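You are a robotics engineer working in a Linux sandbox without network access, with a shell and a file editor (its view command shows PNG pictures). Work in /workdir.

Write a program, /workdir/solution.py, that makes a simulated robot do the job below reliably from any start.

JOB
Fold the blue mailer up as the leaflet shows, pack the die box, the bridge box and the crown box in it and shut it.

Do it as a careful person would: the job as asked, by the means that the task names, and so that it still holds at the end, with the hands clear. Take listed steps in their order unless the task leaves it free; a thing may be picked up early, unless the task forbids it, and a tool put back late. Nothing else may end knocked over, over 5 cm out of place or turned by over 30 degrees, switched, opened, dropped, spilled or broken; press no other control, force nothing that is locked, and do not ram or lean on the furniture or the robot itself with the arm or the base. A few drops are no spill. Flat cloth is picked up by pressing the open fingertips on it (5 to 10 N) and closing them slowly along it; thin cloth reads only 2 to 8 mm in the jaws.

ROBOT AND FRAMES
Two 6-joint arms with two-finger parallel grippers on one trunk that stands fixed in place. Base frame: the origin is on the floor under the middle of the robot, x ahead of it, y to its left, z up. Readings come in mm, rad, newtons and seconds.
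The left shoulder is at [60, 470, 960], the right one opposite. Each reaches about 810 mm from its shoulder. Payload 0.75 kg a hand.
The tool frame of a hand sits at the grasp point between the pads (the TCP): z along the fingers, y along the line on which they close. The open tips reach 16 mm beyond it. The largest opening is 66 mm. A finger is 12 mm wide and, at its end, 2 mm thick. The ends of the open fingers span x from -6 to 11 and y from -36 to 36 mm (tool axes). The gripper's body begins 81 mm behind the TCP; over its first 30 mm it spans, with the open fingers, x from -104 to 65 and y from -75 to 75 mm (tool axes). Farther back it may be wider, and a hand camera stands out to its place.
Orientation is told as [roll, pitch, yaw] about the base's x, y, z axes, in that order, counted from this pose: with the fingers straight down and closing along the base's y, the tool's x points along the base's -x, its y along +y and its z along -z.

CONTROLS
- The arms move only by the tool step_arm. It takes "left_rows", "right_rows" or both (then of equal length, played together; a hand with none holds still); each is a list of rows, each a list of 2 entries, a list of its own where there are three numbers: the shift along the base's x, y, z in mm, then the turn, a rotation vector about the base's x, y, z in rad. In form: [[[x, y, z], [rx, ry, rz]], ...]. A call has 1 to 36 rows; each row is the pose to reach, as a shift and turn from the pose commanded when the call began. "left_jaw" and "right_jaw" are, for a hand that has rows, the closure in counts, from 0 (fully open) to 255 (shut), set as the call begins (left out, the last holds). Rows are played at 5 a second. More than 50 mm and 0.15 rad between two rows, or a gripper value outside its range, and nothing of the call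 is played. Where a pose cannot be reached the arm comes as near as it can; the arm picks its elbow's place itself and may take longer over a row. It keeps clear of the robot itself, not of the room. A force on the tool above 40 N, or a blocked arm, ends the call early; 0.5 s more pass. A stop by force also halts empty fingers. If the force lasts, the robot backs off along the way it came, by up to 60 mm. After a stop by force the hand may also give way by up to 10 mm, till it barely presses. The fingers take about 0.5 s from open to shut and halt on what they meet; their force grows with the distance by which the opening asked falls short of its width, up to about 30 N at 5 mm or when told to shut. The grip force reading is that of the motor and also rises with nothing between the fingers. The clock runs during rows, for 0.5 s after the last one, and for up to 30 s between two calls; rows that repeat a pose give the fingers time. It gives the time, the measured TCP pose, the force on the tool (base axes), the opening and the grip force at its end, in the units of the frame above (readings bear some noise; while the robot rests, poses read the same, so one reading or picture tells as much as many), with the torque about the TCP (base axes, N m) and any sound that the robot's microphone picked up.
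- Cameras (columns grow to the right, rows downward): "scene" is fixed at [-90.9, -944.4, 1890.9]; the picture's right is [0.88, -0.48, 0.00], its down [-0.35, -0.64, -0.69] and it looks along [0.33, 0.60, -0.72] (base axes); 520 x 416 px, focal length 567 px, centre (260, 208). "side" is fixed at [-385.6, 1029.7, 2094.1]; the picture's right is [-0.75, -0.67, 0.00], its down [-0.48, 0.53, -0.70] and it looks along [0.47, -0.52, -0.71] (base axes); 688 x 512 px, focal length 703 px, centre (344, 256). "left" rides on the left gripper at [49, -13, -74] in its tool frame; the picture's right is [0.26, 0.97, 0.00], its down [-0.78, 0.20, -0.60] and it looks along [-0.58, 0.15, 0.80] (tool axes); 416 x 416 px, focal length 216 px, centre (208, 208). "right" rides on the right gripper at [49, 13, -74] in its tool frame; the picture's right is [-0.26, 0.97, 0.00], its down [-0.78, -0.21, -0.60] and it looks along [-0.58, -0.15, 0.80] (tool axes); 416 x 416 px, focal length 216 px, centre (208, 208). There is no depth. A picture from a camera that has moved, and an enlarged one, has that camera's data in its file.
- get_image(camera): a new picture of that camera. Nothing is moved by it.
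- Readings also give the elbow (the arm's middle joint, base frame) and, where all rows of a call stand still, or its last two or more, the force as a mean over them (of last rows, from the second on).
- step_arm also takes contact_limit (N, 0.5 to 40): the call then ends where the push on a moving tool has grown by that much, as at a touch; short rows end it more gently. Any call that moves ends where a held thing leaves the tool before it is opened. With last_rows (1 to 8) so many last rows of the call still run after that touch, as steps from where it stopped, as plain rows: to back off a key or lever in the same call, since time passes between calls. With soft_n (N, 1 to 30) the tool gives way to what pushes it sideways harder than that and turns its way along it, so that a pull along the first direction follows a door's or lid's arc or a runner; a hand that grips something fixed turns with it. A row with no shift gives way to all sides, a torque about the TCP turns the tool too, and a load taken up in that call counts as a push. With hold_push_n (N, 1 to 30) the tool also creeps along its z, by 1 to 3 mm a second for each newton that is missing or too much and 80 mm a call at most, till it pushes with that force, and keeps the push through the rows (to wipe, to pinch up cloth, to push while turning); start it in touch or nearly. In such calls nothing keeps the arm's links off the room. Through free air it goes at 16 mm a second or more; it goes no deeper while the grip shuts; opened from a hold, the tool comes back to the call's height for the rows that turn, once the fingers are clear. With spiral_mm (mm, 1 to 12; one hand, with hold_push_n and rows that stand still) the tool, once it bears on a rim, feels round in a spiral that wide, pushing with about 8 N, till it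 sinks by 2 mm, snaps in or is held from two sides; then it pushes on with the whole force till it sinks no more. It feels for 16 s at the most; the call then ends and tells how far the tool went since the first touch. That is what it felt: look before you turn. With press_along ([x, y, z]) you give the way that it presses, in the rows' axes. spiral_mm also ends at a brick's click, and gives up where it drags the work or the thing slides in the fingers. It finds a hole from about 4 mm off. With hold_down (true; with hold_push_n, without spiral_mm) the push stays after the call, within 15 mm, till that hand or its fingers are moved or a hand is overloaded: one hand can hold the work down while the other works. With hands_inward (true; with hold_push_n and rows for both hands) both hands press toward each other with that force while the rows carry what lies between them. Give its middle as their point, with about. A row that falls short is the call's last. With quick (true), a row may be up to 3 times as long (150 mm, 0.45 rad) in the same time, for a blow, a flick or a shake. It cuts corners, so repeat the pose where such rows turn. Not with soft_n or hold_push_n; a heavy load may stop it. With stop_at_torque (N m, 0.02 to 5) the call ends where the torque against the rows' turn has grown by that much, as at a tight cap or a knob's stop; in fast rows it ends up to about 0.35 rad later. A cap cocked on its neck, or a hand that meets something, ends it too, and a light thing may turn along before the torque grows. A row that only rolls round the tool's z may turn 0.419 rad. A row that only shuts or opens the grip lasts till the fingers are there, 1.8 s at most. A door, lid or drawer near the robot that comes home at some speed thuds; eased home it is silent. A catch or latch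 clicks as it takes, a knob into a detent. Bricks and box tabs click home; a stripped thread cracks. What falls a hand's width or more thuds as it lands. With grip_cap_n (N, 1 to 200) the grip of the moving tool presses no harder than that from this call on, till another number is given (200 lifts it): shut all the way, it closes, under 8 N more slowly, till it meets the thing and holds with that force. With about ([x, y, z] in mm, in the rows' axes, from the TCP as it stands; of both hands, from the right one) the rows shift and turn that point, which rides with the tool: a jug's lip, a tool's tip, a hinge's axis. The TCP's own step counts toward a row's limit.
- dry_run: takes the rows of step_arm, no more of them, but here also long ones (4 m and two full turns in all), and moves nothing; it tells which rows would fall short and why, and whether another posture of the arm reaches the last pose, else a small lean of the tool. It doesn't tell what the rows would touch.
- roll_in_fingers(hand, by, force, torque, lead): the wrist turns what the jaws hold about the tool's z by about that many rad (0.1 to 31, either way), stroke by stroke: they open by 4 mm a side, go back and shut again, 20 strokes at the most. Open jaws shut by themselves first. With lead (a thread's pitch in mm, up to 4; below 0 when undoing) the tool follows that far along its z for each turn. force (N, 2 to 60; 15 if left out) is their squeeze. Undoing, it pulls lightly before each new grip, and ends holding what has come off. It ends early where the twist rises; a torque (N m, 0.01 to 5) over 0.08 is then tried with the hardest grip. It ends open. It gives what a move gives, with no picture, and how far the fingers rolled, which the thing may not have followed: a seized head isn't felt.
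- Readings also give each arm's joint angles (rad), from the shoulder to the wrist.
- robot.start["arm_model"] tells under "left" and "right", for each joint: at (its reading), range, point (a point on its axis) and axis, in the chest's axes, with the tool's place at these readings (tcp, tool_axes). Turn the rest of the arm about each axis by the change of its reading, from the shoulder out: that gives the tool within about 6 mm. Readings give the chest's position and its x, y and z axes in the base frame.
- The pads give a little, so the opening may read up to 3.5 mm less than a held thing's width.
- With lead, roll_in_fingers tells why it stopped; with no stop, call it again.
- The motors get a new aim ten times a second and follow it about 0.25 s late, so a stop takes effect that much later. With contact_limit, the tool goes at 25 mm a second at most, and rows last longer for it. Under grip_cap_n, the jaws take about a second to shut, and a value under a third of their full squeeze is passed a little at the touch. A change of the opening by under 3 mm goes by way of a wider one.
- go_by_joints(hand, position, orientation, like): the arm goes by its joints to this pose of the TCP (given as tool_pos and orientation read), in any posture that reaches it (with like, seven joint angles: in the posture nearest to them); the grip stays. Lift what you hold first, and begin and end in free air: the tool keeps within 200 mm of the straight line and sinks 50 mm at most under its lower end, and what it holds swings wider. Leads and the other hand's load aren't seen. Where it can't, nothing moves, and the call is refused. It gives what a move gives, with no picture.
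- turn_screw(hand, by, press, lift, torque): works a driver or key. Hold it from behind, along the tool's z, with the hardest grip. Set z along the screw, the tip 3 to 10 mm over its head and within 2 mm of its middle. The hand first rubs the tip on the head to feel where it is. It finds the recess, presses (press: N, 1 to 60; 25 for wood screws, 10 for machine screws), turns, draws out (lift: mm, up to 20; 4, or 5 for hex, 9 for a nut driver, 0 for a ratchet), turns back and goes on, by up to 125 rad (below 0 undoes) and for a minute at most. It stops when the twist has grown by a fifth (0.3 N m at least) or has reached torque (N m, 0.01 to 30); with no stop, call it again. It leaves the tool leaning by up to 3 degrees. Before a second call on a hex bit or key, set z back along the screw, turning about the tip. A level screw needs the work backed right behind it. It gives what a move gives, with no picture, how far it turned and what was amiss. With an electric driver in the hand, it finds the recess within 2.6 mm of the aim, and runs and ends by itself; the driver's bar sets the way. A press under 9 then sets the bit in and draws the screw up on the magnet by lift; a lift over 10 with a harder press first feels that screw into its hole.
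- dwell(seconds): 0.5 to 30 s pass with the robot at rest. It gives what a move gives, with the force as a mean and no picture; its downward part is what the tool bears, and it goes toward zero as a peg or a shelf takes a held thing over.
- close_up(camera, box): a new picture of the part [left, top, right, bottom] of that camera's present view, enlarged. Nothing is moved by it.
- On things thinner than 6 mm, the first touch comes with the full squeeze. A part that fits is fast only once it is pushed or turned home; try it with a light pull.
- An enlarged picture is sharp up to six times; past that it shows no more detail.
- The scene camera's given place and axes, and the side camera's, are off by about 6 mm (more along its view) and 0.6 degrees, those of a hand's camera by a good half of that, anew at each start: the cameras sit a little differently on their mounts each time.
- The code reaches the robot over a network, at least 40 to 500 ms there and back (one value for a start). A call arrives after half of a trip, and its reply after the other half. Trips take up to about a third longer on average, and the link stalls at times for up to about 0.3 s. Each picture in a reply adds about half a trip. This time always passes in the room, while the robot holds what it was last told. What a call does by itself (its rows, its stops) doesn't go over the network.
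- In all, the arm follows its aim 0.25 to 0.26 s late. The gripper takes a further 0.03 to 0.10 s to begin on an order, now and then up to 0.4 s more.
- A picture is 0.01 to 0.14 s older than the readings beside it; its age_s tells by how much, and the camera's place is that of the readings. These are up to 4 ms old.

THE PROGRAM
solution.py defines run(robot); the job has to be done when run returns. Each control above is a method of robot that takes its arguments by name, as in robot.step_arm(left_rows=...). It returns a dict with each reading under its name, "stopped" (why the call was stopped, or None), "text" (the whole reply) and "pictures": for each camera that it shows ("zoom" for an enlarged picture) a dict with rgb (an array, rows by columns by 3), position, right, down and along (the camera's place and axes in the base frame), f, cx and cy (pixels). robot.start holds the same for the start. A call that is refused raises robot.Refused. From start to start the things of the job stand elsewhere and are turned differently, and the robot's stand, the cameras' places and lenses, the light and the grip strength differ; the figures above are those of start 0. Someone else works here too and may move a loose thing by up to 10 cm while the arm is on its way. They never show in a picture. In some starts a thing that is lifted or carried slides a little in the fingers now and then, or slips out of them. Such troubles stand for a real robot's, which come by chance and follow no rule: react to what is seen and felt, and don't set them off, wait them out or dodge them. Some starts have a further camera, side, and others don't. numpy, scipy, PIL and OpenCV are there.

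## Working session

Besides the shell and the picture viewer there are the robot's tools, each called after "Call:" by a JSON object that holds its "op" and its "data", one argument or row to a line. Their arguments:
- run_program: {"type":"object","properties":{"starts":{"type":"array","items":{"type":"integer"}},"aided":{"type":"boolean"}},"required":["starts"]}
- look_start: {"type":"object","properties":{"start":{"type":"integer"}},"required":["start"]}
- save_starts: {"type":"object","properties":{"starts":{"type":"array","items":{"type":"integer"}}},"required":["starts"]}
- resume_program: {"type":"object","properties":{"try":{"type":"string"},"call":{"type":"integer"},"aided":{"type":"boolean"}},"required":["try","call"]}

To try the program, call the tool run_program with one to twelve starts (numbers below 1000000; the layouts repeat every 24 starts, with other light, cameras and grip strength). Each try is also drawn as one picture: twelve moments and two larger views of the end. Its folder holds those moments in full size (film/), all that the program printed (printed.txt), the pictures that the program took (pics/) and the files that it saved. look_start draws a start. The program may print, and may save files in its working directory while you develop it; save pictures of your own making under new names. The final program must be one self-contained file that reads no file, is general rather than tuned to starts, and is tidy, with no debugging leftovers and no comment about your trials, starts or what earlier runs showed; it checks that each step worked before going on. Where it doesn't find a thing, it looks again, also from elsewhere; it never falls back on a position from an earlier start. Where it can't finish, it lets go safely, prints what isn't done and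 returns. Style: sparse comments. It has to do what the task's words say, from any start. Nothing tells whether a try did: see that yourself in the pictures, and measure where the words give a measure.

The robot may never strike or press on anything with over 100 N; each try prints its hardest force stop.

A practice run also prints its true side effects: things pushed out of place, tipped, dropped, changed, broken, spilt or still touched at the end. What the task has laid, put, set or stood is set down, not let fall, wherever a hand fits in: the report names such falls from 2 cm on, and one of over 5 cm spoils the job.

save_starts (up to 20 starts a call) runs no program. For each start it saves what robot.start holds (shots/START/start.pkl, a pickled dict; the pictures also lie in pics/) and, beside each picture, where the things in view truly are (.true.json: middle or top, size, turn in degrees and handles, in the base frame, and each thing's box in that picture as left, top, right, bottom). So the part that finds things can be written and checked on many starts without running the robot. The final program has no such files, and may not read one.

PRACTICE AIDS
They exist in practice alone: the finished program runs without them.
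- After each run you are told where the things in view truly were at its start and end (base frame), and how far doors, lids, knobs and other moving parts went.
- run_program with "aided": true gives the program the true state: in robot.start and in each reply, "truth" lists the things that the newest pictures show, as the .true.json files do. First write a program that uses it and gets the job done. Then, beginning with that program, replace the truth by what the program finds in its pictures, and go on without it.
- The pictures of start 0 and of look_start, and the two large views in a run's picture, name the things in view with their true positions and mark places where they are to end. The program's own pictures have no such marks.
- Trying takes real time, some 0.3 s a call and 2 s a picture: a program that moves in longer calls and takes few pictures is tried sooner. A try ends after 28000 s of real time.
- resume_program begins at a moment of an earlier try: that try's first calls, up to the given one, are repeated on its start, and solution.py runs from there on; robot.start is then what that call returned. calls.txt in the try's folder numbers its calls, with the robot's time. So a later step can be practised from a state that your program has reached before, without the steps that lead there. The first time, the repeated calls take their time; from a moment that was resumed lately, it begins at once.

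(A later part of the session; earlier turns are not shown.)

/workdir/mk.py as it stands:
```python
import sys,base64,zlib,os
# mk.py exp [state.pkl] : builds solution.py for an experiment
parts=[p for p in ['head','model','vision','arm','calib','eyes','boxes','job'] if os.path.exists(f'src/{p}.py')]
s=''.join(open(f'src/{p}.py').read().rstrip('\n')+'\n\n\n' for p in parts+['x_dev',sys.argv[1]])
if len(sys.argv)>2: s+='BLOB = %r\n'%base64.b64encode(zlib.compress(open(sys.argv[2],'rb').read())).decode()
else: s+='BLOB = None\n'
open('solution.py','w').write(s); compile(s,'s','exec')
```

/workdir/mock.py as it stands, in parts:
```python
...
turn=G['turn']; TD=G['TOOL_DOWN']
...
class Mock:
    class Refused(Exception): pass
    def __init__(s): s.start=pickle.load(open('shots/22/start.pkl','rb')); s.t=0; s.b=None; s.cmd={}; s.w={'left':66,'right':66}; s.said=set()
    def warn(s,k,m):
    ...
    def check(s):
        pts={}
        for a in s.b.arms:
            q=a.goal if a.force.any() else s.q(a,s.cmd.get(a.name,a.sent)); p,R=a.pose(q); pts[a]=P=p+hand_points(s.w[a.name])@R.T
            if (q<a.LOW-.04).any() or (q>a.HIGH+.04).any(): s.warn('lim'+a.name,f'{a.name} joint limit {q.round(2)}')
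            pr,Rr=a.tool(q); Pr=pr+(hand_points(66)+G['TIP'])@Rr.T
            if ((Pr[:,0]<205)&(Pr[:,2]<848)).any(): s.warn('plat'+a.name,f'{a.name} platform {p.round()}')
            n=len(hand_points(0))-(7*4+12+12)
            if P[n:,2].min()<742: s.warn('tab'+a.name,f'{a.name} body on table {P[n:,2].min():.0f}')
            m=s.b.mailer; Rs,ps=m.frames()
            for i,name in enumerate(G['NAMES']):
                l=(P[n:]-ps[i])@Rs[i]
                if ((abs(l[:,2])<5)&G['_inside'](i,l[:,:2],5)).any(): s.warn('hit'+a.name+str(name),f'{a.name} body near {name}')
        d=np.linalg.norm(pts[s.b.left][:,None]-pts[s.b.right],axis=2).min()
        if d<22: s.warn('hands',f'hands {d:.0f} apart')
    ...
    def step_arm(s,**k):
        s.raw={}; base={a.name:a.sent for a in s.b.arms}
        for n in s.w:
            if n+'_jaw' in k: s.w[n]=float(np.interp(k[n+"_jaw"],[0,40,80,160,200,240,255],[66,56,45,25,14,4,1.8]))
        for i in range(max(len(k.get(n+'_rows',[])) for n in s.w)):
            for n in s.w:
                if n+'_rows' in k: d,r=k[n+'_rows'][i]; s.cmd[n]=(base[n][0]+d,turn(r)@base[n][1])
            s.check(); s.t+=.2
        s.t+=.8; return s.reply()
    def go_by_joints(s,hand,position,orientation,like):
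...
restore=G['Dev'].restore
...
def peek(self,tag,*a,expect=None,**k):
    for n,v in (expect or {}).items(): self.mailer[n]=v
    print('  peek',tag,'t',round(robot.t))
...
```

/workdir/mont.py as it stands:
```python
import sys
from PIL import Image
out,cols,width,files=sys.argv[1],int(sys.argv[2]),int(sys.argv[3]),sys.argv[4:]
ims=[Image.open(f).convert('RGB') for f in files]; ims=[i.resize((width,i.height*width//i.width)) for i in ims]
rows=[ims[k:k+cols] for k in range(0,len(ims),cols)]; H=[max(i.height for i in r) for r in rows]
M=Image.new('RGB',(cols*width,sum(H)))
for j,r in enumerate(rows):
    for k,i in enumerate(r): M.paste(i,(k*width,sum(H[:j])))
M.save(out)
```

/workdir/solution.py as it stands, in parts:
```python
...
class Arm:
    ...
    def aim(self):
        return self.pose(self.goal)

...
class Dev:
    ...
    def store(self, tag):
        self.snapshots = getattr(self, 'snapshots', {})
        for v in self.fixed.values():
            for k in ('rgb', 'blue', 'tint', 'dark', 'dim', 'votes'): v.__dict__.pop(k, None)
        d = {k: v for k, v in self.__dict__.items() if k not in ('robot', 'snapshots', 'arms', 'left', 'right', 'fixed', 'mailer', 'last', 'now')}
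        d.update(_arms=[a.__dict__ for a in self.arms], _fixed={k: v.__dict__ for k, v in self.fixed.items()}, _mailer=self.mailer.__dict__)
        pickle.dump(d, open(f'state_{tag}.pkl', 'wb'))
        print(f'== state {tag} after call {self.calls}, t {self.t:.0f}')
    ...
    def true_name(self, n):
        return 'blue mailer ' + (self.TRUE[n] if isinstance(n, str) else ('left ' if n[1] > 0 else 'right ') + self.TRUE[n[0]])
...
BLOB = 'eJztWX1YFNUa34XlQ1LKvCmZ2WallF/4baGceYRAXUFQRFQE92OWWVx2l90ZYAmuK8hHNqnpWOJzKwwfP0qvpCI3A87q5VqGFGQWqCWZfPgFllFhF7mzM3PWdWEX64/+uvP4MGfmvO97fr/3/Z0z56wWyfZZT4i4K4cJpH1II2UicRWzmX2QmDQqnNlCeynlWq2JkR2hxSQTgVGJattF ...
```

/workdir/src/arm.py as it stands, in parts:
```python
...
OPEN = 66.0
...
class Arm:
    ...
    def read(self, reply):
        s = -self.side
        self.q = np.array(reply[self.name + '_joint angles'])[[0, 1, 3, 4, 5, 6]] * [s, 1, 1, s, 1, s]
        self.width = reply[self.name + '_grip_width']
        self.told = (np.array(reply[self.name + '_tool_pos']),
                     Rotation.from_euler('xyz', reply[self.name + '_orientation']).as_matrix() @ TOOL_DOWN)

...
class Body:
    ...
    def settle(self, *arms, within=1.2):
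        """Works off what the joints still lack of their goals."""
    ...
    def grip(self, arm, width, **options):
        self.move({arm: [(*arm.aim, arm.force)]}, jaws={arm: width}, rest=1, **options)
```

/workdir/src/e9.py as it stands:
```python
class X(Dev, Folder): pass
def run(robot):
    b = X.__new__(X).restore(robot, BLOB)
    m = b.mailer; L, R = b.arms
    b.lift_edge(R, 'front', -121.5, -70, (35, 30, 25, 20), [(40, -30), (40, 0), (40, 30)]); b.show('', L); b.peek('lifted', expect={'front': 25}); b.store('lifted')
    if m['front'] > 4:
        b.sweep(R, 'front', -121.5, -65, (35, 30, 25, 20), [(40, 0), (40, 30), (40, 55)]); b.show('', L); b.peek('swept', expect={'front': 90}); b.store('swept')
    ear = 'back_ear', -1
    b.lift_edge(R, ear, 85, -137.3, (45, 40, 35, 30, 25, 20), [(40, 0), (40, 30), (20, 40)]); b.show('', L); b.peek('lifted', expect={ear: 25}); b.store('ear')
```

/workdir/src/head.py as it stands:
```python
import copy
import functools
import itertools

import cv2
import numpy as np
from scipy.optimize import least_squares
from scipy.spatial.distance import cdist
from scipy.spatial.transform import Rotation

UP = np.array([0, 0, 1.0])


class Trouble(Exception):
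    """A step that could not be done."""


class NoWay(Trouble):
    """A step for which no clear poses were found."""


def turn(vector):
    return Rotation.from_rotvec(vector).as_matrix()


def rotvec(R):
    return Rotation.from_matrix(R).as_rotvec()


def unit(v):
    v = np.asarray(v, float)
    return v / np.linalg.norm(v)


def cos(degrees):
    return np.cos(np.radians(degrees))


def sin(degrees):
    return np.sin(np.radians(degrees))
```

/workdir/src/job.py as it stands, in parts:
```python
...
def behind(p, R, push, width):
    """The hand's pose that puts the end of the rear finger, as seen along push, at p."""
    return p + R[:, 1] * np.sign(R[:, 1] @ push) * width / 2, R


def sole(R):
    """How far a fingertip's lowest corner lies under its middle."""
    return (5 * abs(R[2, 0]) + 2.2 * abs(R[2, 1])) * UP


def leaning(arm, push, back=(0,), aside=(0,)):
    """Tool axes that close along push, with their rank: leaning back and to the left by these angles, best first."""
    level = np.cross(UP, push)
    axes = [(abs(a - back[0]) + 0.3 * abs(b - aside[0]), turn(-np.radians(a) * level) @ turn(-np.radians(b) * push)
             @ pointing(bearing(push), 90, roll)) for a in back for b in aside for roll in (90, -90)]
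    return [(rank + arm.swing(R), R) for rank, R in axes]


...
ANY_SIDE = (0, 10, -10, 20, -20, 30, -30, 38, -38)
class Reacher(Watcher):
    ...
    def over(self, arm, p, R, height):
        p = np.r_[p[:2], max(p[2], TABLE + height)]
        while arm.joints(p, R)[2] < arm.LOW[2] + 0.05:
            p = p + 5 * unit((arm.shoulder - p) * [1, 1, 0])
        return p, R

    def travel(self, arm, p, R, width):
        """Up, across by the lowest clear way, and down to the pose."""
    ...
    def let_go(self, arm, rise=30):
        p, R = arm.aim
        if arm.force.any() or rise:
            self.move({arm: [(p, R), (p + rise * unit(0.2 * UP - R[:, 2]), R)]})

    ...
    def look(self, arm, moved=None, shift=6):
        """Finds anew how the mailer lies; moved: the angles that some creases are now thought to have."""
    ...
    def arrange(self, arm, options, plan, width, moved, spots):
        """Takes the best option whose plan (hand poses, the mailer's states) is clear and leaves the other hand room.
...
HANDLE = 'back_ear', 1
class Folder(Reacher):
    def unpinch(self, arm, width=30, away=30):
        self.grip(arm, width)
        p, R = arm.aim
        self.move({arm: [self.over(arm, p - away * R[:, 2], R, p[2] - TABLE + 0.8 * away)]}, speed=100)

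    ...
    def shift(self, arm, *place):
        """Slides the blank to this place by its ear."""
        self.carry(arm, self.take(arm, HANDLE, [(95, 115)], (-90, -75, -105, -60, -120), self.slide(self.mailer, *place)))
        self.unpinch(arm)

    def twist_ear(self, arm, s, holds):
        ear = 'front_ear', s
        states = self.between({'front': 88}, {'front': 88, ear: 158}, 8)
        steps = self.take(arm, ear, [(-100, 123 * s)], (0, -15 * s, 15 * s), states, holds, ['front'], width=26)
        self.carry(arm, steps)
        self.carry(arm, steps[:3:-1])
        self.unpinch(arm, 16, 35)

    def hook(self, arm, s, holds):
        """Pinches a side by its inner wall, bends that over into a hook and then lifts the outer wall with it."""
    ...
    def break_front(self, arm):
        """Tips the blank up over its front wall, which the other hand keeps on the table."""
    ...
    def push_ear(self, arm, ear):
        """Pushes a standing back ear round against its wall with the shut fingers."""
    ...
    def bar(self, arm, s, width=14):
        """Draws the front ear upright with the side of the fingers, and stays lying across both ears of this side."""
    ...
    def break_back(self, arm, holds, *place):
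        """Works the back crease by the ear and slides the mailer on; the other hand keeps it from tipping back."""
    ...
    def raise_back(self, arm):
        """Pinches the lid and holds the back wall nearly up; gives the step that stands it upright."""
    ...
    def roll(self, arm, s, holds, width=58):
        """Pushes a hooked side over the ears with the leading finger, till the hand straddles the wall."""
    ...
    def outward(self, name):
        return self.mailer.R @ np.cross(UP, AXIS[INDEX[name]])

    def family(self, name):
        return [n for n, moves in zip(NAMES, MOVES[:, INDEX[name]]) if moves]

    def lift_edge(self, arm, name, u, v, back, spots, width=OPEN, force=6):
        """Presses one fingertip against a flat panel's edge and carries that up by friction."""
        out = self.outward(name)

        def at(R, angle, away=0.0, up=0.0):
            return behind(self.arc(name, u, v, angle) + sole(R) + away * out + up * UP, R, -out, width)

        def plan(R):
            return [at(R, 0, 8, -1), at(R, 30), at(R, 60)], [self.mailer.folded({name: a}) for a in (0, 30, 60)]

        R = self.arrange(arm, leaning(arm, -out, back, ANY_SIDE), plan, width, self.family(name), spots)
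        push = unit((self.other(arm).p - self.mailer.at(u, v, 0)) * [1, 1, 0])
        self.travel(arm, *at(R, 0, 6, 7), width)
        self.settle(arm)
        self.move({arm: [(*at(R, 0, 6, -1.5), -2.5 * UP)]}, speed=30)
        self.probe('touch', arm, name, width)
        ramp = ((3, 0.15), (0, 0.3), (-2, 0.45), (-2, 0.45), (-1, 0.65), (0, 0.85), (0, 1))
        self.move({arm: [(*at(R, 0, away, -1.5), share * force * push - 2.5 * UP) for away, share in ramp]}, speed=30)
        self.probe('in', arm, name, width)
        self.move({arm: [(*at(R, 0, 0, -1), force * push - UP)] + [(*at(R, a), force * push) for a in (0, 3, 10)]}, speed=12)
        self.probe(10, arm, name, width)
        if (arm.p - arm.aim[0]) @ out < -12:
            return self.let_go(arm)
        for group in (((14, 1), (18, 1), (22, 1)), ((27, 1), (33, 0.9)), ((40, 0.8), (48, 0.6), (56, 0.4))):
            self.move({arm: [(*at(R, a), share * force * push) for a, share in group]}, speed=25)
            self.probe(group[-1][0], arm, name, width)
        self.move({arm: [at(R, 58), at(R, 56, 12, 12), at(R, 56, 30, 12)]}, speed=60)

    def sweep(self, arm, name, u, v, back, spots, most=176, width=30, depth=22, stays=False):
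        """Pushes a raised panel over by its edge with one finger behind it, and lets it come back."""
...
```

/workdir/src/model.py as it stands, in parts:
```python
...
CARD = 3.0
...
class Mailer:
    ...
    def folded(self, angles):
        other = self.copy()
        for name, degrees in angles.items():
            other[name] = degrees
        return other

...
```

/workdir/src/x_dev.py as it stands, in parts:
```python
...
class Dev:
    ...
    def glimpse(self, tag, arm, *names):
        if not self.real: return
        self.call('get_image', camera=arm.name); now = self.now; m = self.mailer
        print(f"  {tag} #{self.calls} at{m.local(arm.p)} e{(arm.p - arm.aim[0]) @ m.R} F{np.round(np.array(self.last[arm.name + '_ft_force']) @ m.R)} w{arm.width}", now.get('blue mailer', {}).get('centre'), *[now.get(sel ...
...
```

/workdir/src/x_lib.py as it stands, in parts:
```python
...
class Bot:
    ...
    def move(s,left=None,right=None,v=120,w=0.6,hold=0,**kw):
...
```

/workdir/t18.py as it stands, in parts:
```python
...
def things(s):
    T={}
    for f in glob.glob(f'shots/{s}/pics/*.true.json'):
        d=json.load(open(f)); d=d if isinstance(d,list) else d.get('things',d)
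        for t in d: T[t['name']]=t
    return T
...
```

Call:
{"op": "resume_program", "data": {
  "try": "045_start22",
  "call": 179,
  "aided": true
}}

```text
start 22: the program ran to its end; ended at 422 s after 47 calls; force stops 0; side effects: case mailer is still touched; picture: runs/057_start22/film.png
truly, at the start (base frame, mm): blue mailer middle [374.0, 163.0, 741.0], turned -80.0 degrees; die box middle [587.0, -188.0, 755.0], turned -87.0 degrees; blue mailer inside top [378.0, 164.0, 743.0], turned -80.0 degrees; bridge box middle [502.0, -183.0, 754.0], turned -94.0 degrees; crown box middle [422.0, -178.0, 754.0], turned -100.0 degrees; blue mailer front wall middle [286.0, 148.0, 741.0], turned to 0.0 degrees (shut 90.0, open 0.0); blue mailer right front ear middle [306.0, 40.0, 741.0], turned to -0.0 degrees (shut 90.0, open 0.0); blue mailer right outer wall middle [395.0, 44.0, 741.0], turned to -0.0 degrees (shut 90.0, open 0.0); blue mailer right wall top middle [401.0, 9.0, 741.0], turned to 0.0 degrees (shut 90.0, open 0.0); blue mailer back wall middle [461.0, 179.0, 741.0], turned to 0.0 degrees (shut 90.0, open 0.0); blue mailer left front ear middle [268.0, 256.0, 741.0], turned to -0.0 degrees (shut 90.0, open 0.0); blue mailer right back ear middle [479.0, 70.0, 741.0], turned to 0.0 degrees (shut 90.0, open 0.0); blue mailer left outer wall middle [353.0, 282.0, 741.0], turned to -0.0 degrees (shut 90.0, open 0.0); blue mailer right inner wall middle [407.0, -26.0, 741.0], turned to 0.0 degrees (shut 90.0, open 0.0); blue mailer left wall top middle [346.0, 318.0, 741.0], turned to 0.0 degrees (shut 90.0, open 0.0); blue mailer left back ear middle [441.0, 287.0, 741.0], turned to 0.0 degrees (shut 90.0, open 0.0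)
truly, at the end (base frame, mm): blue mailer middle [399.0, 184.0, 741.0], turned -104.0 degrees; die box middle [587.0, -188.0, 755.0], turned -87.0 degrees; blue mailer inside top [403.0, 183.0, 743.0], turned -104.0 degrees; bridge box middle [502.0, -183.0, 754.0], turned -94.0 degrees; crown box middle [422.0, -178.0, 754.0], turned -100.0 degrees; blue mailer left inner wall middle [446.0, 368.0, 753.0], turned to -18.7 degrees (shut 90.0, open 0.0); blue mailer right outer wall middle [369.0, 66.0, 742.0], turned to 0.1 degrees (shut 90.0, open 0.0); blue mailer left wall top middle [438.0, 334.0, 757.0], turned to -1.4 degrees (shut 90.0, open 0.0); blue mailer right back ear middle [457.0, 55.0, 742.0], turned to 0.7 degrees (shut 90.0, open 0.0); blue mailer right front ear middle [334.0, 108.0, 780.0], turned to 79.9 degrees (shut 90.0, open 0.0); blue mailer right wall top middle [360.0, 32.0, 742.0], turned to -0.4 degrees (shut 90.0, open 0.0); blue mailer back wall middle [486.0, 162.0, 741.0], turned to 0.0 degrees (shut 90.0, open 0.0); blue mailer left outer wall middle [429.0, 300.0, 749.0], turned to 12.9 degrees (shut 90.0, open 0.0); blue mailer front wall middle [333.0, 201.0, 771.0], turned to 68.4 degrees (shut 90.0, open 0.0); blue mailer right inner wall middle [352.0, -2.0, 742.0], turned to 0.4 degrees (shut 90.0, open 0.0); blue mailer left front ear middle [378.0, 282.0, 780.0], turned to 78.3 degrees (shut 90.0, open 0.0)
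truly, parts that move: blue mailer front wall turns from 90 (shut) to 0 (open) degrees: 0 at the start, 0 to 68.5 on the way, 68.4 at the end; blue mailer right front ear turns from 90 (shut) to 0 (open) degrees: -0 at the start, -0 to 80 on the way, 79.9 at the end; blue mailer right outer wall turns from 90 (shut) to 0 (open) degrees: -0 at the start, -0.3 to 0.1 on the way, 0.1 at the end; blue mailer right wall top turns from 90 (shut) to 0 (open) degrees: 0 at the start, -0.4 to 0 on the way, -0.4 at the end; blue mailer back wall turns from 90 (shut) to 0 (open) degrees: 0 at the start, 0 to 0 on the way, 0 at the end; blue mailer left front ear turns from 90 (shut) to 0 (open) degrees: -0 at the start, -0 to 78.3 on the way, 78.3 at the end; blue mailer right back ear turns from 90 (shut) to 0 (open) degrees: 0 at the start, 0 to 0.8 on the way, 0.7 at the end; blue mailer left outer wall turns from 90 (shut) to 0 (open) degrees: -0 at the start, -0 to 33.3 on the way, 12.9 at the end
     left z[0.0, -0.5, -0.87]>[0.0, -0.5, -0.87] x[-1.  0. -0.] other at[ 25.  -60.    6.7] z[-0.04, 0.5, -0.87] gap 37
 touch tip[  2.2 224.5   2. ] e[ 1.9 -4.8  3.6] a=-0.0 c[398.0, 185.0, 741.0] w64.1
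 in tip[  4.5 197.1   3.1] e[  4.2 -25.5   6. ] a=0.0 c[398.0, 185.0, 741.0] w65.5
 10 tip[  4.2 187.2  13.9] e[  4.1 -33.9   5.1] a=0.0 c[398.0, 185.0, 741.0] w65.5
   lift [398.0, 185.0, 741.0] -104.0 0 fw=68 lfe=78 rfe=80
     left z[-0.0, -0.64, -0.77]>[-0.0, -0.64, -0.77] x[-1. -0.  0.] other at[ 25.3 -57.6   6.7] z[-0.03, 0.5, -0.87] gap 35
 touch tip[  4.  226.5   9.9] e[ 3.7 -2.7 11.7] a=0.0 c[398.0, 184.0, 741.0] w63.1
 in tip[  6.8 223.    9.5] e[ 7.   0.  11.6] a=0.0 c[398.0, 184.0, 741.0] w64.7
 10 tip[ -0.5 202.3   8.2] e[  0.1 -18.8  -1.2] a=0.0 c[398.0, 184.0, 741.0] w65.4
   lift [398.0, 184.0, 741.0] -104.0 0 fw=68 lfe=78 rfe=80
     left z[-0.0, -0.34, -0.94]>[-0.0, -0.34, -0.94] x[-1.  0.  0.] other at[ 25. -60.   5.] z[-0.29, 0.65, -0.71] gap 45
 touch tip[  0.4 229.9  -2. ] e[ 0.1  0.6 -0.7] a=0.0 c[399.0, 187.0, 741.0] w65.4
 in tip[  1.1 220.9  -1.2] e[ 2. -2.  1.] a=-9.7 c[400.0, 184.0, 741.0] w66.0
 10 tip[  0.7 205.5  11.7] e[  1.6 -16.2   2.1] a=-41.2 c[399.0, 184.0, 741.0] w66.0
   lift [399.0, 184.0, 741.0] -104.0 0 fw=68 lfe=78 liw=-19 low=13 lwt=-1 rfe=80
```

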